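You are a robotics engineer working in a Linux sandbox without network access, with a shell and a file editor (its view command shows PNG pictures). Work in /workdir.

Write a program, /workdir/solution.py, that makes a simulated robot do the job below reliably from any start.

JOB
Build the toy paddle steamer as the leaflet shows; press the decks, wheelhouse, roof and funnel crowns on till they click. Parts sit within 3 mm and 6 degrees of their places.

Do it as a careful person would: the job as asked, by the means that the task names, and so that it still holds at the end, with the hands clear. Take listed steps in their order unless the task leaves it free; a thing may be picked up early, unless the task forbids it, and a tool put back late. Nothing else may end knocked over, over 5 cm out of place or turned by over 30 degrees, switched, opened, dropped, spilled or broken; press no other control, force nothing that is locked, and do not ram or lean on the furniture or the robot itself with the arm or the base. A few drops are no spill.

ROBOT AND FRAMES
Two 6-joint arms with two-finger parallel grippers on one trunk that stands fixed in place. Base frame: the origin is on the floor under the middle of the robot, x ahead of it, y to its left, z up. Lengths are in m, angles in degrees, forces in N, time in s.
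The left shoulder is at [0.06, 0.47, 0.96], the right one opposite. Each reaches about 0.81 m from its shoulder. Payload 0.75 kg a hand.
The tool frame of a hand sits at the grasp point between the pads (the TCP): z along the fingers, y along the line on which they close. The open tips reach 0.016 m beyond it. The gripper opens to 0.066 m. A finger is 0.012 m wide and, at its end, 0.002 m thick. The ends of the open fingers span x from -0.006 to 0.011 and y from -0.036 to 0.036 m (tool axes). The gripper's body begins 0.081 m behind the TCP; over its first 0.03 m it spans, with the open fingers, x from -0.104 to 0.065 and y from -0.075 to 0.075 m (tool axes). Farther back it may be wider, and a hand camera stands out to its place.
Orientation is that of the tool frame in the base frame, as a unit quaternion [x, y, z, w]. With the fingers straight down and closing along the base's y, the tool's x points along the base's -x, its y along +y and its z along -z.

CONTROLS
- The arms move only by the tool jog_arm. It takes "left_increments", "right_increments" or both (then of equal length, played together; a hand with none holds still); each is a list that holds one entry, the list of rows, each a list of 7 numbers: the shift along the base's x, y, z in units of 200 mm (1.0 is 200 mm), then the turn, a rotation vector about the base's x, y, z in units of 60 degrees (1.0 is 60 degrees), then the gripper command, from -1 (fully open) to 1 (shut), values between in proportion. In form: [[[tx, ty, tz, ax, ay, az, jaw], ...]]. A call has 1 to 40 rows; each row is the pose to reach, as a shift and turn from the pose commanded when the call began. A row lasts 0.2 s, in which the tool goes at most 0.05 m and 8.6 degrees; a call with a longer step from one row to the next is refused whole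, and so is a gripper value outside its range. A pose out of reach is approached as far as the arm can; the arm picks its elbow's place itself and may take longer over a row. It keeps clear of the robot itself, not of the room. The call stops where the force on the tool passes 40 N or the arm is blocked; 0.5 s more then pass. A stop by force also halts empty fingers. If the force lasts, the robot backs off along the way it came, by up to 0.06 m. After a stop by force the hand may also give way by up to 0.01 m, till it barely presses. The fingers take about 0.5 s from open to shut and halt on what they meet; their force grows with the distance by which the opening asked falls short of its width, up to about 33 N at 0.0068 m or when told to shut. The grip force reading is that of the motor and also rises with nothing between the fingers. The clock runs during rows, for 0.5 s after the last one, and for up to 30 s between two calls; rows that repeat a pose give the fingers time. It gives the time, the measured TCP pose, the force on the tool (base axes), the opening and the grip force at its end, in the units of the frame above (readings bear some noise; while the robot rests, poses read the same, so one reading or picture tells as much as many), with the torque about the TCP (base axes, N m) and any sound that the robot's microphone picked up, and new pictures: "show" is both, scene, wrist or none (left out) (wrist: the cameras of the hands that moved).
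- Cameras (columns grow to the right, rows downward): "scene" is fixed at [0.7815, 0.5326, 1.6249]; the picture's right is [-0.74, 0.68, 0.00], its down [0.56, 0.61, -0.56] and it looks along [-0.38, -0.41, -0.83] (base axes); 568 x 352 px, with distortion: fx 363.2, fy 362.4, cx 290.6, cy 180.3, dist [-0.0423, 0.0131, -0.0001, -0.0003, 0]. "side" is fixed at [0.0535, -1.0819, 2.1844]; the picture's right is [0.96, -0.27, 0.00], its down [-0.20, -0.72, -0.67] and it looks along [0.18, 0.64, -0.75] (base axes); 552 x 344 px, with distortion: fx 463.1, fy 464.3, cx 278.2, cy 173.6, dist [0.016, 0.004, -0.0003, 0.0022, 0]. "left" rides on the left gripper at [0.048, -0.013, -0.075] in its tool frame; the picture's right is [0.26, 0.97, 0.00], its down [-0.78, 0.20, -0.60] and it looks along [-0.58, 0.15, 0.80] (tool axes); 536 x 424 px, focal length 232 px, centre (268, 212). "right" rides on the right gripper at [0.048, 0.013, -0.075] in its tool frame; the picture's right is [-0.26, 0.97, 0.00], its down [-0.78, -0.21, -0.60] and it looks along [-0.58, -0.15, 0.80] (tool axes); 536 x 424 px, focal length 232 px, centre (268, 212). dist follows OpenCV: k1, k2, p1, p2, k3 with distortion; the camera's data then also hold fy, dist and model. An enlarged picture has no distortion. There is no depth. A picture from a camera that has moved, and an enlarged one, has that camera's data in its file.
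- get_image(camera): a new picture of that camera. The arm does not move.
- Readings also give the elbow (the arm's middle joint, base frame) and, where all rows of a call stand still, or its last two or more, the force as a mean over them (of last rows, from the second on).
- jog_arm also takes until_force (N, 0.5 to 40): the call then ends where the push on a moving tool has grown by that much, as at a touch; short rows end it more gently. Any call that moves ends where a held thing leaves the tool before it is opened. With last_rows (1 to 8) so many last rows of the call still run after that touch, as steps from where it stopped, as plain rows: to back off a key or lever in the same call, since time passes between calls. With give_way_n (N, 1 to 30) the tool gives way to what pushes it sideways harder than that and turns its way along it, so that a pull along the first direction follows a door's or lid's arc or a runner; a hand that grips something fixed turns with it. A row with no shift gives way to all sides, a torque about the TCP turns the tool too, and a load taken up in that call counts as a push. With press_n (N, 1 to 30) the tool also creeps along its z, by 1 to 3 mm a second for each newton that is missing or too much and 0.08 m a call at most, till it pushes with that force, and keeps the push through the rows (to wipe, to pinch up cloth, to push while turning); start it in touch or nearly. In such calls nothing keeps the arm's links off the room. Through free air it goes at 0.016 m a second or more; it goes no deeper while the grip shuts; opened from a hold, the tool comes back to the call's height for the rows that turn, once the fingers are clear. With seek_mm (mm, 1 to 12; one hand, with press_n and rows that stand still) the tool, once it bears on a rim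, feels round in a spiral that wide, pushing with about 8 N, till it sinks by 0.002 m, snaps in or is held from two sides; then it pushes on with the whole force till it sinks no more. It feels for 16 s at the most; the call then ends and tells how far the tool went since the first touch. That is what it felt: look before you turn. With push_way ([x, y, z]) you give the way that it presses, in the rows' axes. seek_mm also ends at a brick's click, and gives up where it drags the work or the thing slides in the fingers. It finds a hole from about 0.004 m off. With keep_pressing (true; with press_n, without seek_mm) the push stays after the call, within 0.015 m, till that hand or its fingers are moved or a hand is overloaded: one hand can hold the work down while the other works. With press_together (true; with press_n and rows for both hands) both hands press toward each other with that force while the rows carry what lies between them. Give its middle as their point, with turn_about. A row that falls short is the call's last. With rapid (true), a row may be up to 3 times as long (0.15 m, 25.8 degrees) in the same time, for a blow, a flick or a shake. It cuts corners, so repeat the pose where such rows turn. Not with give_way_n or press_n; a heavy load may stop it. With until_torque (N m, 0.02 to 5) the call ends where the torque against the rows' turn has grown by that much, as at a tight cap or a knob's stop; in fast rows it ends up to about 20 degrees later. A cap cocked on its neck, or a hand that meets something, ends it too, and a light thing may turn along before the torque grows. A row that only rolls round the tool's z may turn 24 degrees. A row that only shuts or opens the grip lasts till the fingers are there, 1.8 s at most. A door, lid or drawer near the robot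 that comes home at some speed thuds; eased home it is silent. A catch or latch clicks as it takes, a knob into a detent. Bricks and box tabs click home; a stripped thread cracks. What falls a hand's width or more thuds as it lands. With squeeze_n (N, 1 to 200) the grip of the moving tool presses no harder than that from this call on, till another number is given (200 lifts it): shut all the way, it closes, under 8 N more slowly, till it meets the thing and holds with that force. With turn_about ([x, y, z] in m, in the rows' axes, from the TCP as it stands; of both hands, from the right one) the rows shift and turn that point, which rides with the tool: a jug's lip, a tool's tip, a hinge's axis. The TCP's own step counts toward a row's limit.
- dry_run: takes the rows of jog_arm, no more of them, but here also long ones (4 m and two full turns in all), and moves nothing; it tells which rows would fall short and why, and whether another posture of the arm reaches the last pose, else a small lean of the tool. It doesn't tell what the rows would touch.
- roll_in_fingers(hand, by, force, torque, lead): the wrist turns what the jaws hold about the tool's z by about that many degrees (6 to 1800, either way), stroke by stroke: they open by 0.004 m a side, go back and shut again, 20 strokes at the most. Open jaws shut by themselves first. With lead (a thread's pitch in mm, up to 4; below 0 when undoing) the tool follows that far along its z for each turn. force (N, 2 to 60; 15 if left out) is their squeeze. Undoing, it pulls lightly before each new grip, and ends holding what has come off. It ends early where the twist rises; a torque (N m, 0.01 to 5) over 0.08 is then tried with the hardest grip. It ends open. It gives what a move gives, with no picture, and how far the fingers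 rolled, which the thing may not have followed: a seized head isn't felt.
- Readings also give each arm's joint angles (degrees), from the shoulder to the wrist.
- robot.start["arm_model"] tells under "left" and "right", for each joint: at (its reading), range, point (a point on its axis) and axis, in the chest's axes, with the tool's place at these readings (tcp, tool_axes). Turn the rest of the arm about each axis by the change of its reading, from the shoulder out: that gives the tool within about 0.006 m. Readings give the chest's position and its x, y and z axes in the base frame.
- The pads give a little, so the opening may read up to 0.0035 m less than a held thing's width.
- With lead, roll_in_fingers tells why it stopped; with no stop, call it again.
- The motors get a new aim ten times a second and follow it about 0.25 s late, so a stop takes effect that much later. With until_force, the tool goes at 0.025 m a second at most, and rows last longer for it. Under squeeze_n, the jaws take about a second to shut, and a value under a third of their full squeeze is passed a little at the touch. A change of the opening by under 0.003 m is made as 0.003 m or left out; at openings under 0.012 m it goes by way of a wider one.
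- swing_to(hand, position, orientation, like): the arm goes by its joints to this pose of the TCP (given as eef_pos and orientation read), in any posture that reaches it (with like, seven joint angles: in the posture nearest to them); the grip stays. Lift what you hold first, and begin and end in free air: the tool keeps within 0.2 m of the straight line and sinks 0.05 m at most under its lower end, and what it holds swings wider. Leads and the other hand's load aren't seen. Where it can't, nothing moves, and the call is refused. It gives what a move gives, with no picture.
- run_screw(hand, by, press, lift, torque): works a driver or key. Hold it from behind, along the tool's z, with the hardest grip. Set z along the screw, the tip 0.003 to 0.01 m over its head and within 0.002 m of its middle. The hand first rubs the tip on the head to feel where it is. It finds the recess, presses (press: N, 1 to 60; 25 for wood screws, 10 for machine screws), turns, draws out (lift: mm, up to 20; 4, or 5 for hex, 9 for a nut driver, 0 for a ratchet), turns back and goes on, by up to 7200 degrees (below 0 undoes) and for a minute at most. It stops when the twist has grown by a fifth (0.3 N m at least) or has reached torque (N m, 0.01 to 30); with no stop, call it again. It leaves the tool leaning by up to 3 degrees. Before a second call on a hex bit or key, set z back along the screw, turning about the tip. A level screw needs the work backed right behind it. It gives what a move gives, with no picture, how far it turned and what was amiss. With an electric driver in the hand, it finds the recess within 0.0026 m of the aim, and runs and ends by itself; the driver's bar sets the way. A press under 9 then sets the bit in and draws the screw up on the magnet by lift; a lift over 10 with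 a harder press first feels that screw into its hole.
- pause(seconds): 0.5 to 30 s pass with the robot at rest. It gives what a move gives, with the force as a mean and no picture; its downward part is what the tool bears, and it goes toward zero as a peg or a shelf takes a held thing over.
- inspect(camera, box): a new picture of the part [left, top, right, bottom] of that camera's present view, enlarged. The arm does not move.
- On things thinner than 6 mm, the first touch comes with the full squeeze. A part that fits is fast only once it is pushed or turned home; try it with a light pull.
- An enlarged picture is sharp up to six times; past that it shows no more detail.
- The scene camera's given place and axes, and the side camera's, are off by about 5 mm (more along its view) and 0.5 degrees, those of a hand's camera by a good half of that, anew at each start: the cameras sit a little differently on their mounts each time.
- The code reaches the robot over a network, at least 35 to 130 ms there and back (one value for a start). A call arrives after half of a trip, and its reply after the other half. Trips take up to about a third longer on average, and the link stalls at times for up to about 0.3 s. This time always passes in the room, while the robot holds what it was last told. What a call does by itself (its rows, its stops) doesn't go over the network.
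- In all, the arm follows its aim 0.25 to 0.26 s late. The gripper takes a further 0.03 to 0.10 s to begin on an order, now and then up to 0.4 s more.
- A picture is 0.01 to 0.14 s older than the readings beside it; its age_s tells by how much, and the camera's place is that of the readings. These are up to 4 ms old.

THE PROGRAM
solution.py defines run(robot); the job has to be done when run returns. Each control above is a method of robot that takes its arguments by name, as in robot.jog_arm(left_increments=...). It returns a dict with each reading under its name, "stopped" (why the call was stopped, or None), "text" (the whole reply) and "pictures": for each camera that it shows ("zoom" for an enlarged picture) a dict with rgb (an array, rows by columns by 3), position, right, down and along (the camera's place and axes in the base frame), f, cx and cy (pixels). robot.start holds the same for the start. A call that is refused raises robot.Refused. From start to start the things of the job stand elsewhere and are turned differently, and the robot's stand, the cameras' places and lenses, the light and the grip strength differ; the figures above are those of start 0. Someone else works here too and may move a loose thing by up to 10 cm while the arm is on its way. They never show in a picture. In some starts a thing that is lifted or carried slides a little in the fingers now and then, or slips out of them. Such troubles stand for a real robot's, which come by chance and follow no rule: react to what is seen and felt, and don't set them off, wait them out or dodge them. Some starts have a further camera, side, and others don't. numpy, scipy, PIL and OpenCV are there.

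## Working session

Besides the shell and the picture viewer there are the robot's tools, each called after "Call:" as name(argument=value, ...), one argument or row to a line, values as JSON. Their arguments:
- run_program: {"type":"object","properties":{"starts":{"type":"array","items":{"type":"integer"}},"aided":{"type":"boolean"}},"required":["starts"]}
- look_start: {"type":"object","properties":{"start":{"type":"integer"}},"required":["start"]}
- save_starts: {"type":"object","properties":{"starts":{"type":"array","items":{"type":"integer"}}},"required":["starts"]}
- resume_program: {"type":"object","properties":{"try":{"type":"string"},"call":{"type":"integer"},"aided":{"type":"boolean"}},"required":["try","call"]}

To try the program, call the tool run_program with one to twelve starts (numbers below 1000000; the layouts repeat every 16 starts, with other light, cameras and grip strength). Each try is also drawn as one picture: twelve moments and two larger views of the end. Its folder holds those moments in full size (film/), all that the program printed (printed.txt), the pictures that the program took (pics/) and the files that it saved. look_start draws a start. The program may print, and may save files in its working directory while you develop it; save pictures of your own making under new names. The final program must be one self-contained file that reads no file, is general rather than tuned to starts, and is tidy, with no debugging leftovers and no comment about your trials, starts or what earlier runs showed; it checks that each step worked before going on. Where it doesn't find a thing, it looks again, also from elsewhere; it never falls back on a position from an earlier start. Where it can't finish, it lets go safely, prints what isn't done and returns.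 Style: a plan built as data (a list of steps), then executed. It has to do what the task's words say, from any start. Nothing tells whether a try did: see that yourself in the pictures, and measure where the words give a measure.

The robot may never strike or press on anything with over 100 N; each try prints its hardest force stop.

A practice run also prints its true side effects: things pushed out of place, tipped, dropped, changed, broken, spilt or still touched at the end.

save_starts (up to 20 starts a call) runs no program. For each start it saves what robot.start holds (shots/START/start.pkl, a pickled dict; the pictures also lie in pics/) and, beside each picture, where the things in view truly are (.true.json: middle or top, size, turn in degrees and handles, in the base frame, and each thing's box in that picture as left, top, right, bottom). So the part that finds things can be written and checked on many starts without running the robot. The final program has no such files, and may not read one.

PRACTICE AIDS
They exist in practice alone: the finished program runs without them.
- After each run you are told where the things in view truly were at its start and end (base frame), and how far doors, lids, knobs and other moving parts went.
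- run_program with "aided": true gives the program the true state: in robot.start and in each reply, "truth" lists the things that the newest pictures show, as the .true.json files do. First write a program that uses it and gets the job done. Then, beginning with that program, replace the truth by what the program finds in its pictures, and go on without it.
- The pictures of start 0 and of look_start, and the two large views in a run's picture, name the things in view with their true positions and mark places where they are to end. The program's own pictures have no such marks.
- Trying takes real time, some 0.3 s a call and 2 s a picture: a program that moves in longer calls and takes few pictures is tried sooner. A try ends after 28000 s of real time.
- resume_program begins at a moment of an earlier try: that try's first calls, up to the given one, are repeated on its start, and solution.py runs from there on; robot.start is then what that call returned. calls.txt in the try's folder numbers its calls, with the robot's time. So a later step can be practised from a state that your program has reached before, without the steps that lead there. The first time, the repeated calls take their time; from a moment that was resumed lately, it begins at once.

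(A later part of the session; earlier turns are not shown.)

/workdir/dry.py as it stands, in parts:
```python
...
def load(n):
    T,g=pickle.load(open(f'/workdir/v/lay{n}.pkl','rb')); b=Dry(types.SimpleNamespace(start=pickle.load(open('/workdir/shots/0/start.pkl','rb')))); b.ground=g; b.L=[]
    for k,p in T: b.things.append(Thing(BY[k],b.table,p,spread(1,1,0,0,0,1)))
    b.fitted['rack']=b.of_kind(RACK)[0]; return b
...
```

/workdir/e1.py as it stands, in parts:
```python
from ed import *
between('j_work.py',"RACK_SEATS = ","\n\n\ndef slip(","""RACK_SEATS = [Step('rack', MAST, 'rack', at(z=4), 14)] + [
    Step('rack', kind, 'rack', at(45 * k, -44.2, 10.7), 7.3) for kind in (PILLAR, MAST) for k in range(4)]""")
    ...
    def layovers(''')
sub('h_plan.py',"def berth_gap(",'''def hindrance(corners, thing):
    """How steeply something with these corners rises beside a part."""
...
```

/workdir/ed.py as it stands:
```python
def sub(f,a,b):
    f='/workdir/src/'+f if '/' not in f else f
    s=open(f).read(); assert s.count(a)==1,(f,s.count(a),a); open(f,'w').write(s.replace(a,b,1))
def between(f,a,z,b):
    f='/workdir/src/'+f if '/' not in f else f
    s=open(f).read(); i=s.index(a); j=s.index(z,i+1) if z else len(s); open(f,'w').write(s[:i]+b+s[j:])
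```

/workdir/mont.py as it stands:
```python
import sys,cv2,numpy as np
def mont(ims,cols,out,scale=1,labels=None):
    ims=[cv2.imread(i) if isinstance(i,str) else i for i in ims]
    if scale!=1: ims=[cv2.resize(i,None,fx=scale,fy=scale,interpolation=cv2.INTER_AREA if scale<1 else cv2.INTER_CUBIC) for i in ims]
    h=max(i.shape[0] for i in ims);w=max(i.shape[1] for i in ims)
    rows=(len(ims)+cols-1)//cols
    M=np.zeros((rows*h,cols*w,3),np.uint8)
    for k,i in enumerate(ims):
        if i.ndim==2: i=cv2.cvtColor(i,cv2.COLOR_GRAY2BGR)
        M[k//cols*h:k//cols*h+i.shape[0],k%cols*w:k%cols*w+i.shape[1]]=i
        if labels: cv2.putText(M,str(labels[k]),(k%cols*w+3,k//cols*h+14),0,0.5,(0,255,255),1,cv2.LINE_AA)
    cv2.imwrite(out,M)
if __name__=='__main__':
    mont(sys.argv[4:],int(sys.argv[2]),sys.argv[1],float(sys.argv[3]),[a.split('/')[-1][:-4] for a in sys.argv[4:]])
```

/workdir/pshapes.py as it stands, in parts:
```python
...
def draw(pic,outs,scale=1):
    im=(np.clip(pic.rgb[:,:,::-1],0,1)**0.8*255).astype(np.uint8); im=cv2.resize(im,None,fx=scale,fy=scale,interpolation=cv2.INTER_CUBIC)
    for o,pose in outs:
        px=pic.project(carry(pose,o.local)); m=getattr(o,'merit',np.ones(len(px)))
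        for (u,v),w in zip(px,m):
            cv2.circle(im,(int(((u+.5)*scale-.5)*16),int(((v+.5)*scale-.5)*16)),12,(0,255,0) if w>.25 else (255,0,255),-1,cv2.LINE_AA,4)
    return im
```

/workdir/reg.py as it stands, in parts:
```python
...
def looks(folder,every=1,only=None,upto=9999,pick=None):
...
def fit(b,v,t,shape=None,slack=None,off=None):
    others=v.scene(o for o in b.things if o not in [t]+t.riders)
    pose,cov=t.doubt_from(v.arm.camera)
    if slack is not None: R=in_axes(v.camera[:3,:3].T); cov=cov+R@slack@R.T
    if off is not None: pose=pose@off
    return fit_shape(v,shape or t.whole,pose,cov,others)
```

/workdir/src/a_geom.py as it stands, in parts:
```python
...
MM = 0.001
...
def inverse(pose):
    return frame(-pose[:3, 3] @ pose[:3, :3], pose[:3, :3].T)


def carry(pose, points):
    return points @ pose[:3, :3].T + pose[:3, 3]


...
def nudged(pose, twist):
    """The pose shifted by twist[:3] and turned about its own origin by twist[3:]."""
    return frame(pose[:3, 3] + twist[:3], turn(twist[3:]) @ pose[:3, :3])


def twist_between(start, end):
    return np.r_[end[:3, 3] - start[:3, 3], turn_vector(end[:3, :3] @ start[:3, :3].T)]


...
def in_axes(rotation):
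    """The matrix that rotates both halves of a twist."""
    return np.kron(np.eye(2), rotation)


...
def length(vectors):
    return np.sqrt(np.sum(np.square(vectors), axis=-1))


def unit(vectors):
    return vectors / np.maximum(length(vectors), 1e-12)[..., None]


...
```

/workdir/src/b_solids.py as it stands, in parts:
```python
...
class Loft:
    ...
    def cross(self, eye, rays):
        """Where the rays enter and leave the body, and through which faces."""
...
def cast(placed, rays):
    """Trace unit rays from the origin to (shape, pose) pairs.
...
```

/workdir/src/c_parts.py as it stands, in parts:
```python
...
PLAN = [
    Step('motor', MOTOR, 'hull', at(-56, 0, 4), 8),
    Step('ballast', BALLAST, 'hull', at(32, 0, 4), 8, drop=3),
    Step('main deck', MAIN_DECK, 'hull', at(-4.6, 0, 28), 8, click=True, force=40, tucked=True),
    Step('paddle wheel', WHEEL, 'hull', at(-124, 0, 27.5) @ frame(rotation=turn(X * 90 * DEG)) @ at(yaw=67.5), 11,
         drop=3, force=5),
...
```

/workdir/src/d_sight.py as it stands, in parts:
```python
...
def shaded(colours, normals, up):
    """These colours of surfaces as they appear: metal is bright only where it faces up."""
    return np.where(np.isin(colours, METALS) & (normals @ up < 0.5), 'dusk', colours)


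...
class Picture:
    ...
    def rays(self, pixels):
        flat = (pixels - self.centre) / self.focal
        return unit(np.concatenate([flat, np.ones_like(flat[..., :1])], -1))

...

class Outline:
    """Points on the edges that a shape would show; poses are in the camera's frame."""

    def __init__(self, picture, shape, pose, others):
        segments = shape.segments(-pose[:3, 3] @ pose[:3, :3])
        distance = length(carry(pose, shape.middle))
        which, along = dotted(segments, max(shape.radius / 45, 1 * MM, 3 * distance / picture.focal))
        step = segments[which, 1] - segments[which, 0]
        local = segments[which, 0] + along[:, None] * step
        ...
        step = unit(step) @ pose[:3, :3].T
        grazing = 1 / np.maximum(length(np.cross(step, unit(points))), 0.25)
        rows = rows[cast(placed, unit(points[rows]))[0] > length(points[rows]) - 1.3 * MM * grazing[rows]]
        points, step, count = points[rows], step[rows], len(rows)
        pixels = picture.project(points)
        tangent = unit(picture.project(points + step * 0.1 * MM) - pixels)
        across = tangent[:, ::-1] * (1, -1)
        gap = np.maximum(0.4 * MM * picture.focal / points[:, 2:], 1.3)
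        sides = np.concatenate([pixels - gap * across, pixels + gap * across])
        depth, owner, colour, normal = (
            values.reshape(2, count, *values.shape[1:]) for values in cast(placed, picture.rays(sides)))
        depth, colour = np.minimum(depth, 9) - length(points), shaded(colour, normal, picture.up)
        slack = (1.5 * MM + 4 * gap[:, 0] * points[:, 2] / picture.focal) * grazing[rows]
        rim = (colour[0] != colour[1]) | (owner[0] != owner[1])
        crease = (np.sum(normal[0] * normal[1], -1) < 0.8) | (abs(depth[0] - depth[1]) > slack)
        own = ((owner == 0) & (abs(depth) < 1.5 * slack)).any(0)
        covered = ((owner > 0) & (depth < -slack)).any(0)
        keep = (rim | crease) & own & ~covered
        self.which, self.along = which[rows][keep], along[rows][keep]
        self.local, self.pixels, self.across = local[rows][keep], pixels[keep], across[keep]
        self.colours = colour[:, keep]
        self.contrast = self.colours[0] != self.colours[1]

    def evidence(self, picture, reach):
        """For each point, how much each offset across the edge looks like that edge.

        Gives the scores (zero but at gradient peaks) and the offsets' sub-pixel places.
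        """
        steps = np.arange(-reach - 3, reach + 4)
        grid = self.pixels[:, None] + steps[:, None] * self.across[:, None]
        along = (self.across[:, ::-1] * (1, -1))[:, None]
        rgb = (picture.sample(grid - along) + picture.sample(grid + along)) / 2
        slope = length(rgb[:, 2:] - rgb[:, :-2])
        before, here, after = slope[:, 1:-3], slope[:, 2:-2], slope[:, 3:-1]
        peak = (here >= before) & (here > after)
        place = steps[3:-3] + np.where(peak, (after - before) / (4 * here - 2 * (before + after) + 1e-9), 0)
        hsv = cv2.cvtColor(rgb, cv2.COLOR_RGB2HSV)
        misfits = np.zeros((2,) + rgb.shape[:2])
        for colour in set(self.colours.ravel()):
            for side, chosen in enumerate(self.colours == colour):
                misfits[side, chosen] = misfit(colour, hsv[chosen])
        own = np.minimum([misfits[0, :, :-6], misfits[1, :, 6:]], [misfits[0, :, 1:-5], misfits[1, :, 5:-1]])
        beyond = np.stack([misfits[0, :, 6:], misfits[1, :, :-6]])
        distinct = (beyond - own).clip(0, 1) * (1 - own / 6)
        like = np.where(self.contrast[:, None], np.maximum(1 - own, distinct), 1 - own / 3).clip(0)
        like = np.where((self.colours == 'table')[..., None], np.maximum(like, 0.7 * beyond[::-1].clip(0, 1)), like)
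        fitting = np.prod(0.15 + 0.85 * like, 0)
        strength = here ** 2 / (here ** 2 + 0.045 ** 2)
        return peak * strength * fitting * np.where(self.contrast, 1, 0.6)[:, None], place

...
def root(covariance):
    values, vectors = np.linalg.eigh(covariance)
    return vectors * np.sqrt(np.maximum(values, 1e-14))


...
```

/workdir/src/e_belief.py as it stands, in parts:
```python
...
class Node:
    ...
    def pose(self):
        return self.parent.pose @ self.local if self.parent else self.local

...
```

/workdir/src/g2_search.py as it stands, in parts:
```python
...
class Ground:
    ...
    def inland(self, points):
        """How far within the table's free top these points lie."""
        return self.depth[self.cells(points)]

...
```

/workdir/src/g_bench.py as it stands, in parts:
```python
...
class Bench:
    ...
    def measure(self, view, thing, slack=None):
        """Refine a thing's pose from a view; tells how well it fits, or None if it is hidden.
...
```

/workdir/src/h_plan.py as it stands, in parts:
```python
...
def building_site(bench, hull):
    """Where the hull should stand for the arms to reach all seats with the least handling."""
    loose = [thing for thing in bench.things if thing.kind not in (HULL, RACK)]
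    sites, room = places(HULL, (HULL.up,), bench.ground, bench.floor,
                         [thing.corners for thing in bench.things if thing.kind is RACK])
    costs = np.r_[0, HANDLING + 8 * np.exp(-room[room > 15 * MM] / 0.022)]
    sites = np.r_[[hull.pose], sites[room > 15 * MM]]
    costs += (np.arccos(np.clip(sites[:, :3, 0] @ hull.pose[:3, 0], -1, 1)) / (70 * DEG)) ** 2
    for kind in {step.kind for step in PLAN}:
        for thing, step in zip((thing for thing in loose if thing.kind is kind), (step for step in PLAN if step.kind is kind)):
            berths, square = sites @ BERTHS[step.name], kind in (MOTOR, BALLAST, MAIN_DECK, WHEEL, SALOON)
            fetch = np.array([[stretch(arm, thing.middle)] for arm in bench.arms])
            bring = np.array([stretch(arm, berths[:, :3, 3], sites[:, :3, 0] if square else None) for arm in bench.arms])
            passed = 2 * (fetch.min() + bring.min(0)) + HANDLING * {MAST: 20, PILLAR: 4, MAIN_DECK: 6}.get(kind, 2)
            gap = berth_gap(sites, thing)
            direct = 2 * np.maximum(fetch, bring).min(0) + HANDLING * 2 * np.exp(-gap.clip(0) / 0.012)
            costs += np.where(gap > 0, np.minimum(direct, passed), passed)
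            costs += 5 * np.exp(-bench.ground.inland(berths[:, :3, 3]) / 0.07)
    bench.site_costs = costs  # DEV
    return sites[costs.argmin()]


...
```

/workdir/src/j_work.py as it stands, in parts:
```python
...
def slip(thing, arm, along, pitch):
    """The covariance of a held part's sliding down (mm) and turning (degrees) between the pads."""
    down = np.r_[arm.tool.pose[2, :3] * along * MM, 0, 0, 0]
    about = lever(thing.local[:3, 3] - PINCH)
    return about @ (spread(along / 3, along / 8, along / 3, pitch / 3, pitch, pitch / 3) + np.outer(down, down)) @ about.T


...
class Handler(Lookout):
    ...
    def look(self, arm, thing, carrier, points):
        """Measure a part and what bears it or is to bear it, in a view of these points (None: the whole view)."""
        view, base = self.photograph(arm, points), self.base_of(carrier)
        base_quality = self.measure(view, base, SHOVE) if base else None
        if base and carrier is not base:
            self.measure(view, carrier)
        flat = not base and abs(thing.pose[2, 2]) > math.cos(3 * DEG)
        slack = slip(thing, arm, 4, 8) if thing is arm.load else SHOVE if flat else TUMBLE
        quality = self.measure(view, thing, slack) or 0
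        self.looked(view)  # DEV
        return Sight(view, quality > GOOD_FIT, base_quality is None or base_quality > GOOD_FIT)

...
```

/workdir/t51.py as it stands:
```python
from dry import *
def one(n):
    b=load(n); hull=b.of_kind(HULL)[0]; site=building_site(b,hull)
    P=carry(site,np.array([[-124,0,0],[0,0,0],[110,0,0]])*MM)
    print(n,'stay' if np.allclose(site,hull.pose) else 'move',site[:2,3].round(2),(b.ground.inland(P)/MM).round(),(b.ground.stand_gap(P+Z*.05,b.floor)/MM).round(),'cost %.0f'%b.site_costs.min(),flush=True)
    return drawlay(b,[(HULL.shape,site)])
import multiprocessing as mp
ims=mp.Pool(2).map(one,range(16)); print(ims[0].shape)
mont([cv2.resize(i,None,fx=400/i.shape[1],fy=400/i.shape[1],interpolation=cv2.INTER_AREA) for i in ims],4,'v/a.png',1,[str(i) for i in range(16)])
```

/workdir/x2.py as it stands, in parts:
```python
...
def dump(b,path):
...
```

```bash
cd /workdir && sed -n '/^def cast/,/^def /p' src/b_solids.py | head -40; python - <<'E'
from ed import *
sub('d_sight.py','''        sides = np.concatenate([pixels - gap * across, pixels + gap * across])
        depth, owner, colour, normal = (
            values.reshape(2, count, *values.shape[1:]) for values in cast(placed, picture.rays(sides)))
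        depth, colour = np.minimum(depth, 9) - length(points), shaded(colour, normal, picture.up)
''','''        sides = picture.rays(np.array([pixels - gap * across, pixels + gap * across]))
        depth, owner, colour, normal = (
            values.reshape(2, count, *values.shape[1:]) for values in cast(placed, sides.reshape(-1, 3)))
        facing = np.where(owner == 0, abs(np.sum(normal * sides, -1)), 1)
        if MODE[0] == 0: facing[:] = 1  # DEV
        depth = (np.minimum(depth, 9) - length(points)) * np.minimum(3 * facing, 1)
        colour = shaded(colour, normal, picture.up)
''')
sub('d_sight.py','''        self.colours = colour[:, keep]
''','''        self.colours, self.glancing = colour[:, keep], facing[:, keep] < 0.18
''')
sub('d_sight.py','''        like = np.where((self.colours == 'table')''','''        if MODE[0] < 2: self.glancing[:] = 0  # DEV
        like = np.maximum(like, 0.7 * self.glancing[..., None])
        like = np.where((self.colours == 'table')''')
sub('d_sight.py','''class Outline:''','''MODE = [2]  # DEV
class Outline:''')
E
cat > t52.py <<'E'
from reg import *
import d_sight,collections
def one(f):
    R=[]; rnd=np.random.default_rng(0)
    for n,b,v,T in looks(f,every=EV,only=ONLY):
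        t=T[-1]; held=t is v.arm.load
        S=slip(t,v.arm,4,8) if held else SHOVE
        if held: A=in_axes(v.arm.tool.pose[:3,:3]); S=A@S@A.T
        tw=root(S)@rnd.standard_normal(6)*.7; off=inverse(t.pose)@nudged(t.pose,tw); row=[]
        for m in range(3):
            d_sight.MODE[0]=m; a=fit(b,v,t,slack=S/16); c=fit(b,v,t,slack=S,off=off)
            if not(a and c): break
            if m==0: a0=a
            P=t.shape.corners*((0,0,1) if t.kind.symmetry>7 else 1)
            d=lambda a,c:length(np.cross(carry(a.pose,P)-carry(c.pose,P),unit(a.pose[:3,3]))).max()/MM
            row.append((a.quality,a.closeness,d(a,c),d(a,a0),len(a.outline.local)))
        else: R.append((t.kind.name+'*'*held,f,n,row))
    return R
EV=int(sys.argv[1]); ONLY=sys.argv[2].split(',') if len(sys.argv)>2 else None
import multiprocessing as mp
R=sum(mp.Pool(2).map(one,['044_start31','044_start30','044_start26','044_start17','042_start21','042_start28']),[])
for k in sorted({r[0] for r in R}):
    X=np.array([r[3] for r in R if r[0]==k]); print('%-14s'%k,len(X),'q',X[...,0].mean(0).round(2),'close',X[...,1].mean(0).round(2),'d>.7',(X[...,2]>.7).sum(0),'moved',np.median(X[...,3],0).round(2)[1:],(X[...,3]>.7).sum(0)[1:])
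pickle.dump(R,open('v/t52.pkl','wb'))
E
time python t52.py 2
```

```text
def cast(placed, rays):
    """Trace unit rays from the origin to (shape, pose) pairs.

    Gives each ray's depth, the index of the pair met (or -1), its colour and its normal.
    """
    depth, owner = np.full(len(rays), np.inf), np.full(len(rays), -1)
    colour, normal = np.full(len(rays), 'table', 'U8'), np.zeros_like(rays)
    for index, (shape, pose) in enumerate(placed):
        near = np.flatnonzero(passing(np.zeros(3), rays, carry(pose, shape.middle), shape.radius))
        eye, local = -pose[:3, 3] @ pose[:3, :3], rays[near] @ pose[:3, :3]
        for solid in shape.solids if len(near) else ():
            some = np.flatnonzero(passing(eye, local, solid.body.middle, solid.body.radius))
            if len(some):
                reach, facing = solid.hit(eye, local[some])
                first = reach < depth[near[some]]
                rows = near[some[first]]
                depth[rows], owner[rows], colour[rows] = reach[first], index, solid.colour
                normal[rows] = facing[first] @ pose[:3, :3].T
    return depth, owner, colour, normal
ballast        24 q [0.89 0.87 0.93] close [0.84 0.81 0.87] d>.7 [0 1 0] moved [0.01 0.01] [0 0]
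ballast*       25 q [0.9  0.9  0.93] close [0.83 0.83 0.87] d>.7 [2 4 1] moved [0.01 0.04] [0 0]
crown          28 q [0.93 0.93 0.95] close [0.83 0.82 0.86] d>.7 [0 0 0] moved [0.   0.01] [0 0]
crown*         26 q [0.83 0.83 0.84] close [0.73 0.73 0.74] d>.7 [0 1 1] moved [0.   0.01] [0 0]
flag           18 q [0.94 0.94 0.97] close [0.83 0.83 0.89] d>.7 [1 0 0] moved [0.   0.02] [0 0]
flag*          31 q [0.93 0.93 0.94] close [0.84 0.84 0.86] d>.7 [2 3 3] moved [0.   0.01] [0 0]
funnel         25 q [0.98 0.98 0.98] close [0.9  0.9  0.92] d>.7 [0 0 0] moved [0. 0.] [0 0]
funnel*        38 q [0.87 0.88 0.91] close [0.76 0.76 0.79] d>.7 [14 13 13] moved [0.01 0.01] [4 4]
hull           11 q [0.8  0.82 0.83] close [0.66 0.69 0.7 ] d>.7 [0 1 0] moved [0.1  0.08] [0 0]
hull*          12 q [0.81 0.82 0.83] close [0.65 0.65 0.66] d>.7 [3 4 3] moved [0.15 0.19] [0 0]
life ring      12 q [0.79 0.79 0.79] close [0.62 0.62 0.62] d>.7 [0 0 1] moved [0.   0.01] [0 0]
life ring*     21 q [0.78 0.78 0.78] close [0.61 0.61 0.62] d>.7 [0 0 0] moved [0. 0.] [0 0]
main deck      18 q [0.86 0.86 0.87] close [0.79 0.79 0.79] d>.7 [0 0 0] moved [0. 0.] [0 0]
main deck*     22 q [0.82 0.82 0.83] close [0.72 0.72 0.72] d>.7 [0 0 0] moved [0.   0.01] [0 0]
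mast           14 q [0.96 0.96 0.96] close [0.88 0.88 0.88] d>.7 [0 0 0] moved [0.01 0.01] [0 0]
mast*          12 q [0.86 0.87 0.87] close [0.72 0.72 0.73] d>.7 [3 3 3] moved [0.01 0.01] [0 0]
motor          23 q [0.98 0.98 0.98] close [0.96 0.95 0.95] d>.7 [0 0 0] moved [0. 0.] [0 0]
motor*         19 q [0.97 0.97 0.97] close [0.92 0.91 0.91] d>.7 [1 1 1] moved [0. 0.] [0 0]
paddle wheel   24 q [0.92 0.92 0.92] close [0.81 0.81 0.81] d>.7 [0 0 0] moved [0. 0.] [0 0]
paddle wheel*  28 q [0.95 0.95 0.95] close [0.86 0.86 0.86] d>.7 [0 0 0] moved [0. 0.] [0 0]
pillar         52 q [0.96 0.96 0.97] close [0.9  0.9  0.91] d>.7 [1 1 1] moved [0. 0.] [0 0]
pillar*        52 q [0.83 0.83 0.84] close [0.72 0.72 0.72] d>.7 [4 4 5] moved [0. 0.] [0 0]
roof           15 q [0.96 0.96 0.96] close [0.85 0.85 0.86] d>.7 [0 0 0] moved [0. 0.] [0 0]
roof*          13 q [0.94 0.94 0.94] close [0.81 0.81 0.82] d>.7 [0 0 0] moved [0. 0.] [0 0]
saloon         18 q [0.85 0.82 0.9 ] close [0.75 0.73 0.82] d>.7 [0 0 0] moved [0.01 0.02] [0 0]
saloon*        14 q [0.87 0.82 0.9 ] close [0.76 0.71 0.79] d>.7 [0 0 0] moved [0.03 0.06] [0 0]
upper deck     12 q [0.83 0.83 0.84] close [0.74 0.74 0.74] d>.7 [0 0 0] moved [0. 0.] [0 0]
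upper deck*    15 q [0.79 0.8  0.8 ] close [0.69 0.69 0.7 ] d>.7 [0 1 0] moved [0. 0.] [0 0]
wheelhouse     16 q [0.88 0.87 0.89] close [0.83 0.82 0.85] d>.7 [0 0 0] moved [0.   0.01] [0 0]
wheelhouse*    13 q [0.93 0.92 0.93] close [0.87 0.85 0.87] d>.7 [0 0 0] moved [0.01 0.02] [0 0]
real	1m0.298s
user	1m52.171s
sys	0m2.946s
```

```bash
cd /workdir && python - <<'E'
import pickle,numpy as np
R=pickle.load(open('v/t52.pkl','rb'))
for r in R:
    X=np.array(r[3])
    if r[0]=='funnel*' and (X[2,2]>.7 or X[2,3]>.7): print(r[1],r[2],X[0].round(2),X[2].round(2))
E
cat > t53.py <<'E'
from reg import *
from mont import mont
ims=[]
for a in sys.argv[1:]:
    f,N=a.split(':')
    for n,b,v,T in looks(f,pick=[int(x) for x in N.split(',')]):
        t=T[-1]; A=in_axes(v.arm.tool.pose[:3,:3]); S=A@slip(t,v.arm,4,8)@A.T; a=fit(b,v,t); c=fit(b,v,t,slack=S)
        print(n,np.round([a.quality,a.closeness,c.quality,c.closeness],2),len(c.outline.local),(twist_between(a.pose,c.pose)/U).round(1))
        ims.append(cv2.resize(pshapes.draw(v,[(c.outline,c.pose)]),(402,318),interpolation=cv2.INTER_AREA))
mont(ims,3,'v/a.png')
E
python t53.py 044_start31:594,597,599,601,617,732
```

```text
044_start31 599 [  0.82   0.7    1.86   0.   319.  ] [  0.82   0.63   3.33   0.88 326.  ]
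044_start31 611 [  0.74   0.61   4.83   0.   291.  ] [  0.81   0.67   2.92   1.57 318.  ]
044_start31 615 [  0.84   0.73   1.13   0.   317.  ] [8.80e-01 7.50e-01 3.16e+00 4.00e-02 2.96e+02]
044_start31 626 [  0.72   0.6    4.33   0.   298.  ] [  0.85   0.7    3.25   0.41 265.  ]
044_start31 630 [  0.71   0.6    1.53   0.   297.  ] [7.70e-01 6.30e-01 1.64e+00 1.00e-01 2.83e+02]
044_start31 640 [7.60e-01 6.50e-01 1.90e-01 0.00e+00 2.98e+02] [8.40e-01 7.00e-01 1.89e+00 9.00e-02 2.71e+02]
044_start31 644 [  0.75   0.61   2.79   0.   310.  ] [  0.97   0.84   6.99   2.16 327.  ]
044_start31 654 [  0.77   0.67   1.91   0.   317.  ] [8.30e-01 7.10e-01 1.49e+00 7.00e-02 3.01e+02]
044_start31 658 [  0.74   0.63   2.65   0.   288.  ] [8.10e-01 6.70e-01 1.89e+00 2.00e-01 2.73e+02]
044_start31 669 [  0.72   0.6    3.87   0.   290.  ] [  0.8    0.66   1.04   0.42 275.  ]
044_start31 684 [  0.81   0.69   0.67   0.   272.  ] [  0.89   0.75   0.69   0.7  261.  ]
044_start31 690 [  0.76   0.59   1.8    0.   282.  ] [7.80e-01 6.00e-01 9.20e-01 2.60e-01 2.69e+02]
044_start31 728 [  0.72   0.64   4.16   0.   206.  ] [  0.83   0.71   3.17   0.27 200.  ]
044_start17 597 [  0.97   0.83   1.03   0.   495.  ] [9.70e-01 8.50e-01 1.09e+00 1.00e-02 5.01e+02]
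594 [0.96 0.83 0.96 0.82] 356 [-0.   0.  -0.   0.  -0.1  0.3]
597 [0.8  0.6  0.79 0.64] 223 [ 0.   0.3  1.9 -0.8  0.4 -0.2]
599 [0.86 0.66 0.75 0.62] 284 [ 0.2  1.2 -0.4 -1.5  0.4 -0.6]
601 [0.82 0.61 0.8  0.61] 305 [ 0.7 -0.6 -0.7  1.   0.8  0.3]
617 [0.82 0.69 0.82 0.69] 308 [ 0.2  0.4 -0.1 -0.5  0.2  0.2]
732 [0.93 0.8  0.93 0.8 ] 305 [-0.   0.  -0.2  0.  -0.   0.2]
```

View /workdir/v/a.png

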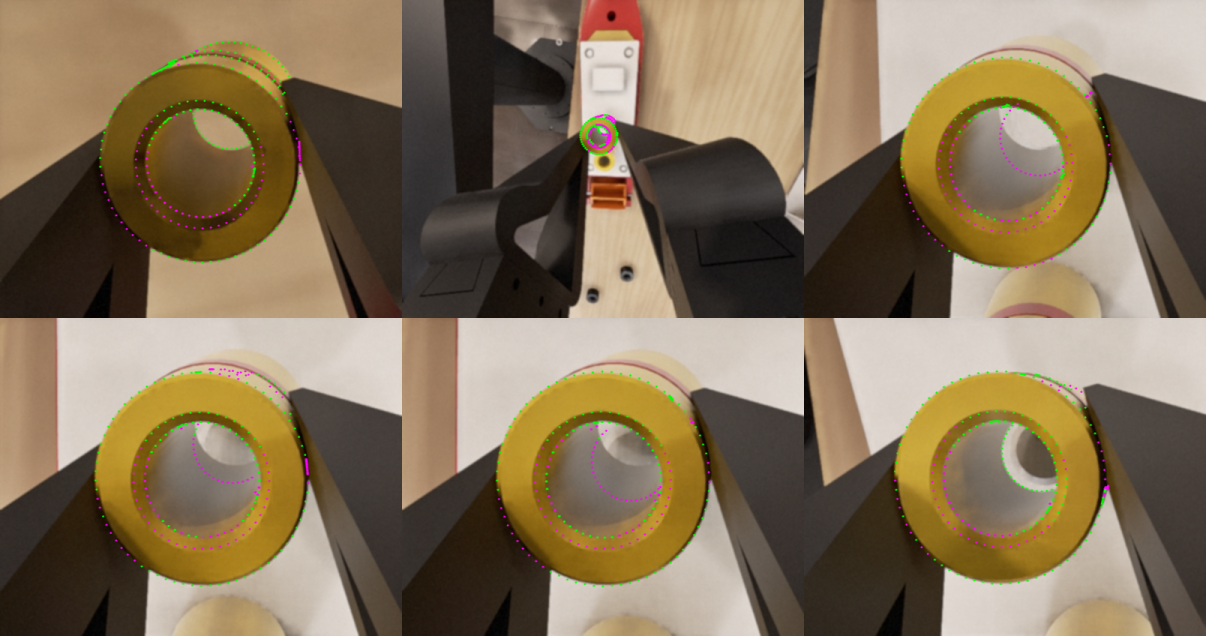

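```bash
cd /workdir && python - <<'E'
from ed import *
sub('d_sight.py','''        if MODE[0] == 0: facing[:] = 1  # DEV
''','')
sub('d_sight.py','''        if MODE[0] < 2: self.glancing[:] = 0  # DEV
''','')
sub('d_sight.py','''MODE = [2]  # DEV
''','')
sub('j_work.py','''        quality = self.measure(view, thing, slack) or 0
''','''        quality = self.measure(view, thing, None if points is None else slack) or 0
''')
sub('h_plan.py','''            costs += 5 * np.exp(-bench.ground.inland(berths[:, :3, 3]) / 0.07)
''','')
sub('h_plan.py','''    for kind in {step.kind for step in PLAN}:
''','''    costs += 80 * np.exp(-bench.ground.inland(sites[:, :3, 3]) / 0.045)
    for kind in {step.kind for step in PLAN}:
''')
E
python t51.py | sort -n; cat det2.py
```

```text
(189, 342, 3)
0 move [0.38 0.05] [86. 68. 58.] [259. 270. 279.] cost 96
1 move [0.43 0.02] [ 36. 160.  79.] [294. 187.  92.] cost 109
2 move [ 0.43 -0.06] [ 92. 145.  40.] [ 99. 204. 294.] cost 80
3 move [ 0.43 -0.06] [ 89. 145.  40.] [100. 206. 297.] cost 101
4 move [ 0.43 -0.16] [163. 109.  40.] [168. 234. 293.] cost 133
5 move [ 0.38 -0.08] [165.  95.  37.] [184. 244. 297.] cost 87
6 move [ 0.42 -0.08] [ 69. 155.  46.] [ 83. 195. 290.] cost 79
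7 move [0.38 0.03] [136. 128.  52.] [143. 216. 281.] cost 77
8 move [ 0.4  -0.05] [136. 120.  38.] [143. 224. 296.] cost 70
9 move [0.4  0.05] [ 76. 140.  41.] [107. 205. 291.] cost 65
10 move [ 0.46 -0.11] [ 84. 124.  36.] [133. 219. 295.] cost 136
11 move [0.4  0.02] [128.  84.  48.] [222. 258. 289.] cost 92
12 move [ 0.42 -0.03] [168. 112.  44.] [170. 234. 290.] cost 85
13 move [0.42 0.03] [ 84. 144.  44.] [ 91. 192. 278.] cost 72
14 move [ 0.42 -0.03] [101. 120.  36.] [142. 224. 296.] cost 83
15 move [ 0.37 -0.03] [128.  88.  56.] [219. 252. 281.] cost 83
"""Replay surveys; print adoptions; save layouts to v/lay*.pkl and overlays of the stands."""
from reg import *
import types
from mont import mont
LAY=pickle.load(open('/workdir/layouts.pkl','rb'))
class B(Logged):
    def note(s,*a): s.notes.append(a)
    def hunt(s,*a): pass
    def panorama(s,*a):
        v=(next(s.given,None) or s.views[-1]) if s.given else super().panorama(*a); s.views.append(v); return v
def survey(f):
    if f[:3] in ('016','017'):
        st,log=pickle.load(open(f'/workdir/runs/{f}/log.pkl','rb')); b=B(types.SimpleNamespace(start=st))
        def gen():
            for i,l in list(enumerate(log))[::4]:
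                arm=b.arms[l['hand']=='right']; arm.read(l['read']); b.wood.setdefault(arm,wood_colour(l)); v=View(sharpened(l,[(m['box'],m) for m in log[i+1:i+3]]),b.wood[arm],arm); b.measure_fingers(v); yield v
        b.given=gen()
    else: b=B(Play(f)); b.given=None
    b.views=[]; b.notes=[]; b.take_stock(); return b
def one(f):
    b=survey(f); s=int(f.split('start')[1]); A=[(a[1],a[2],float(a[3][6:]),float(np.mean(a[4][:3])) if len(a[4]) else 0) for a in b.notes if a[0]=='adopt']
    bad=[t['name'] for t in LAY[s%16] if min(length((x.middle-t['centre'])[:2]) for x in b.things)>.028]
    print(f,'missing',[k.name for k in b.missing],bad or '',(b.ground.stands[:2,3]/MM).round(),' '.join('%s%s %.2f/%.2f'%(k,'~'*(y>0),q,l) for k,y,l,q in A if q<l+.1 and (not y or q>l-.05)),flush=True)
    if f[:3] in ('016','017'): pickle.dump(([(t.kind.name,t.local) for t in b.things],b.ground),open(f'v/lay{s}.pkl','wb'))
    ims=[]
    for k in (3,6):
        v=b.views[k]; im=(v.rgb[...,::-1].clip(0,1)*255).astype(np.uint8).copy()
        for P in ([(0,430,0),(0,0,0),(156,0,270),(156,430,270),(0,430,0)],[(0,0,0),(0,-430,0),(170,-430,0),(22,-430,270),(22,0,270),(170,0,0),(0,0,0)]):
            P=np.concatenate([np.linspace(p,q,30) for p,q in zip(P,P[1:])])*MM; c=carry(inverse(v.camera),carry(b.ground.stands,P)+Z*b.floor)
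            for p in v.project(c[c[:,2]>.01]): cv2.circle(im,tuple(p.astype(int).tolist()),4,(255,0,255),-1)
        ims.append(cv2.resize(im,None,fx=.22,fy=.22,interpolation=cv2.INTER_AREA))
    return ims
if __name__=='__main__':
    import multiprocessing as mp
    F=sorted((os.path.basename(p) for a in sys.argv[1:] for p in glob.glob(f'runs/{a}*')),key=lambda f:int(f.split('start')[1]))
    mont(sum(mp.Pool(2).map(one,F),[]),6,'v/a.png')
```

```bash
cd /workdir && sed -i 's/costs += 80 \* np.exp(-bench.ground.inland(sites\[:, :3, 3\]) \/ 0.045)/costs += 130 * np.exp(-bench.ground.inland(sites[:, :3, 3]) \/ 0.045)/' src/h_plan.py && time python det2.py 016 017 042 044 2>&1 | cut -c1-110
```

```text
016_start0 missing ['pillar'] ['deck pillar'] [664.  94.] hull~ 0.82/0.81 hull~ 0.79/0.83 hull~ 0.84/0.83 mast
016_start4 missing []  [ 677. -150.] hull~ 0.78/0.80 hull~ 0.83/0.80 hull~ 0.78/0.81 flag 0.56/0.58 flag 0.51/
016_start1 missing []  [ 593. -148.] hull~ 0.85/0.86 hull~ 0.86/0.86 hull~ 0.86/0.86 paddle wheel~ 0.85/0.85 u
016_start5 missing []  [ 626. -142.] hull~ 0.85/0.85 hull~ 0.85/0.85 paddle wheel~ 0.83/0.86 upper deck 0.60/0
016_start2 missing []  [636. -25.] hull~ 0.87/0.87 hull~ 0.87/0.87 hull~ 0.85/0.87 paddle wheel 0.38/0.58 uppe
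016_start6 missing []  [615. -46.] hull~ 0.82/0.82 hull~ 0.81/0.82 paddle wheel~ 0.84/0.84 upper deck 0.55/0.5
016_start3 missing []  [ 628. -152.] hull~ 0.84/0.84 hull~ 0.79/0.84 hull~ 0.86/0.84 paddle wheel~ 0.82/0.81 p
016_start7 missing []  [605.  35.] hull~ 0.82/0.80 hull~ 0.82/0.81 hull~ 0.81/0.82 ballast~ 0.92/0.88 crown 0.
017_start8 missing []  [629. -56.] hull~ 0.83/0.82 hull~ 0.86/0.82 hull~ 0.83/0.86 upper deck 0.64/0.58 upper 
017_start12 missing []  [653.  23.] hull~ 0.85/0.83 hull~ 0.85/0.84 hull~ 0.82/0.84 paddle wheel~ 0.80/0.80 up
017_start9 missing []  [613.  46.] hull~ 0.75/0.78 hull~ 0.76/0.78 hull~ 0.79/0.78 main deck 0.66/0.58 upper d
017_start13 missing []  [602. -67.] hull~ 0.79/0.81 hull~ 0.78/0.81 hull~ 0.77/0.81 paddle wheel 0.38/0.58 upp
017_start10 missing []  [ 687. -179.] hull~ 0.80/0.80 hull~ 0.80/0.80 hull~ 0.84/0.80 paddle wheel 0.43/0.58 u
017_start14 missing []  [653. -58.] hull~ 0.83/0.84 hull~ 0.87/0.84 hull~ 0.83/0.87 paddle wheel~ 0.85/0.87 up
017_start11 missing []  [675. -27.] hull~ 0.77/0.77 hull~ 0.77/0.77 hull~ 0.77/0.77 upper deck 0.63/0.58 upper
017_start15 missing []  [629. -31.] hull~ 0.76/0.79 hull~ 0.82/0.79 hull~ 0.81/0.79 paddle wheel~ 0.70/0.70 up
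044_start16 missing []  [656.  92.] hull~ 0.85/0.85 hull~ 0.85/0.85 hull~ 0.88/0.85 paddle wheel~ 0.87/0.86 up
044_start26 missing []  [ 690. -177.] hull~ 0.82/0.75 hull~ 0.81/0.81 hull~ 0.82/0.81 paddle wheel~ 0.82/0.85 
044_start17 missing []  [ 593. -150.] hull~ 0.84/0.84 hull~ 0.83/0.84 hull~ 0.84/0.84 paddle wheel~ 0.87/0.87 
042_start28 missing []  [654.  25.] hull~ 0.84/0.84 hull~ 0.84/0.84 hull~ 0.85/0.84 main deck 0.66/0.58 paddle
042_start29 missing []  [602. -71.] hull~ 0.84/0.84 hull~ 0.84/0.84 hull~ 0.84/0.84 life ring 0.68/0.58
042_start20 missing []  [ 676. -150.] hull 0.67/0.58 hull~ 0.72/0.69 hull~ 0.82/0.74 upper deck 0.60/0.58 uppe
042_start21 missing []  [ 628. -142.] hull~ 0.85/0.85 hull~ 0.85/0.85 paddle wheel~ 0.88/0.86 upper deck 0.67/
044_start30 missing []  [647. -48.] hull~ 0.82/0.80 hull~ 0.82/0.82 upper deck 0.63/0.58 upper deck~ 0.73/0.63
044_start31 missing []  [625. -27.] hull~ 0.82/0.74 hull~ 0.83/0.82 paddle wheel~ 0.77/0.82 ballast~ 0.82/0.81
real	4m19.667s
user	7m58.324s
sys	0m17.004s
```

```bash
cd /workdir && python t51.py | sort -n; (python dry.py 0 1 2 3 4 5 6 7 > v/d1.txt 2>&1 & python dry.py 8 9 10 11 12 13 14 15 > v/d2.txt 2>&1; wait); cat v/d1.txt v/d2.txt
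```

```text
(189, 342, 3)
0 move [0.46 0.05] [118. 146. 172.] [229. 203. 179.] cost 100
1 move [0.43 0.02] [ 36. 161.  79.] [294. 187.  92.] cost 111
2 move [ 0.43 -0.06] [ 96. 144.  40.] [100. 205. 295.] cost 87
3 move [ 0.43 -0.08] [103. 147.  59.] [118. 204. 280.] cost 103
4 move [ 0.43 -0.16] [163. 109.  40.] [168. 234. 292.] cost 137
5 move [ 0.4  -0.14] [120. 128.  39.] [130. 215. 291.] cost 81
6 move [ 0.42 -0.08] [ 70. 155.  46.] [ 83. 195. 290.] cost 81
7 move [0.4  0.02] [ 76. 144. 144.] [261. 203. 151.] cost 78
8 move [ 0.42 -0.06] [120. 136.  56.] [128. 210. 282.] cost 72
9 move [0.38 0.05] [108. 125.  36.] [128. 216. 294.] cost 67
10 move [ 0.46 -0.11] [ 84. 124.  36.] [135. 221. 297.] cost 139
11 move [0.4  0.02] [120.  80.  44.] [228. 262. 292.] cost 101
12 move [0.43 0.  ] [168. 128. 100.] [187. 217. 244.] cost 90
13 move [0.42 0.03] [ 84. 144.  44.] [ 91. 192. 278.] cost 75
14 move [ 0.42 -0.03] [128. 116.  44.] [162. 230. 290.] cost 89
15 move [ 0.37 -0.03] [128.  88.  56.] [218. 251. 280.] cost 95
0 15s 23 legs  padd>:r8/7 pill>:l9/5 hull>:l15/10 hull:l7/10 moto:r15/15 ball:l15/0 uppe:r12/25 whee:r15/35 roof>:r16/5
TOW 0.49445073104641923 [-0.05 -0.   -0.  ] [0.03 0.   0.  ] 5.999999999999965
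TOW 0.4092665377621563 [ 0.02  0.05 -0.  ] [-0.01 -0.03  0.01] 5.999999999999965
TOW 0.4016516890457273 [ 0.    0.02 -0.  ] [ 0.02 -0.02  0.  ] 5.999999999999965
TOW 0.39897841775354764 [ 0.    0.02 -0.  ] [ 0.02 -0.02  0.  ] 5.999999999999965
TOW 0.40517627641632903 [ 0.    0.02 -0.  ] [ 0.02 -0.02  0.  ] 5.999999999999965
TOW 0.40620247189515174 [ 0.    0.02 -0.  ] [ 0.02 -0.02  0.  ] 5.999999999999965
TOW 0.4132638007530788 [ 0.    0.02 -0.  ] [ 0.03 -0.03  0.  ] 5.999999999999965
TOW 0.4201498319773131 [-0.02 -0.01 -0.  ] [0.01 0.03 0.  ] 5.999999999999965
TOW 0.4341063312596841 [-0.02 -0.01 -0.  ] [0.01 0.03 0.  ] 5.999999999999965
TOW 0.452932744931378 [-0.02 -0.01 -0.  ] [0.01 0.04 0.  ] 5.999999999999965
TOW 0.47644468911605414 [-0.02 -0.01 -0.  ] [0.01 0.04 0.  ] 5.999999999999965
TOW 0.5005817450474481 [-0.02 -0.01 -0.  ] [0.01 0.04 0.  ] 5.999999999999965
TOW 0.527376120416817 [-0.02 -0.01 -0.  ] [0.01 0.04 0.  ] 5.999999999999965
TOW 0.5863020685807019 [ 0.01  0.02 -0.  ] [ 0.03 -0.03  0.  ] 5.999999999999965
TOW 0.6126308944436394 [ 0.    0.02 -0.  ] [ 0.03 -0.03  0.  ] 5.999999999999965
TOW 0.6406461234455813 [ 0.    0.02 -0.  ] [ 0.03 -0.03  0.  ] 5.999999999999965
1 167s 23 legs FAIL ['life ring'] pill>:l7/5 moto>:r8/5 ball>:r11/20 hull:r6/5 moto:r13/5 ball:r27/25 flag>:l14/15 whee:r13/30
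2 12s 24 legs  padd>:r9/2 hull:r7/15 moto>:l22/5 moto:r15/15 ball>:r31/5 ball:r15/0 flag>:l9/10 main:l21/30 padd:r18/22 salo:l14/30
3 11s 25 legs  funn>:r7/5 funn>:r7/5 padd>:r8/8 hull:r6/5 ball:r15/0 main>:l31/35 crow:r13/20 flag>:l29/40
TOW 17.923192888639885 [-0.04  0.02 -0.  ] [-0.06  0.04  0.01] 34.00000000000002
4 35s 28 legs  funn>:r6/5 roof>:r7/5 padd>:r7/3 hull:r7/10 moto>:l23/5 ball:r21/20 mast>:l26/31 main>:l42/55 main:r22/30 salo:l26/45 pill:l12/30 mast:l29/60 flag>:l69/18 flag>:r39/50
5 11s 24 legs  moto>:r7/5 padd>:r7/3 hull:r5/5 ball>:r35/25 ball:r14/0 flag>:l11/15 main:l23/30
6 11s 24 legs  padd>:r8/8 hull:r6/10 moto>:l23/5 moto:r14/15 ball>:r31/5 ball:r15/0 flag>:l9/5 main:l24/30 padd:r13/13 salo:l16/35
7 9s 23 legs  padd>:r7/8 funn>:l8/5 roof>:r8/5 hull:l8/15 moto:l12/5 ball:l16/0 funn:l13/30
8 19s 23 legs  padd>:r7/8 ball>:r8/5 hull:r6/5 ball:r15/0 main:l14/20 salo:l13/20 flag>:l16/25
9 11s 22 legs  funn>:r9/5 moto>:l9/5 hull:l8/20 ball:l15/0 padd:l13/13 whee:r13/20 flag:l77/55
10 15s 27 legs  moto>:r7/5 padd>:r7/3 ball>:r8/10 pill>:l11/15 hull:r7/10 ball:r15/0 main>:l75/35 main>:l45/5 main>:l34/5 main:l23/35 salo:l23/40
11 10s 25 legs  padd>:r7/3 pill>:l9/5 roof>:r9/5 hull>:r15/5 hull:r6/5 moto>:l28/15 moto:l14/15 ball:l15/0
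12 9s 25 legs  padd>:r7/7 ball>:l9/5 crow>:l11/5 hull>:l17/15 hull:l7/10 moto>:r33/40 ball:l16/0
13 14s 25 legs  moto>:r9/5 ball>:l9/0 hull:r17/15 moto>:r31/5 moto:l22/25 ball:l15/0 padd:l19/32 uppe>:r17/15 whee>:r14/5
14 15s 25 legs  roof>:r7/5 padd>:r8/7 salo>:r9/10 hull:r6/5 moto>:r26/35 ball:r15/0 flag>:l9/10 main:l16/15 pill:l13/30
15 12s 24 legs  whee>:r7/5 padd>:r7/7 ball>:r9/10 moto>:r9/15 hull:r8/10 ball:r15/0 funn:r12/20
```

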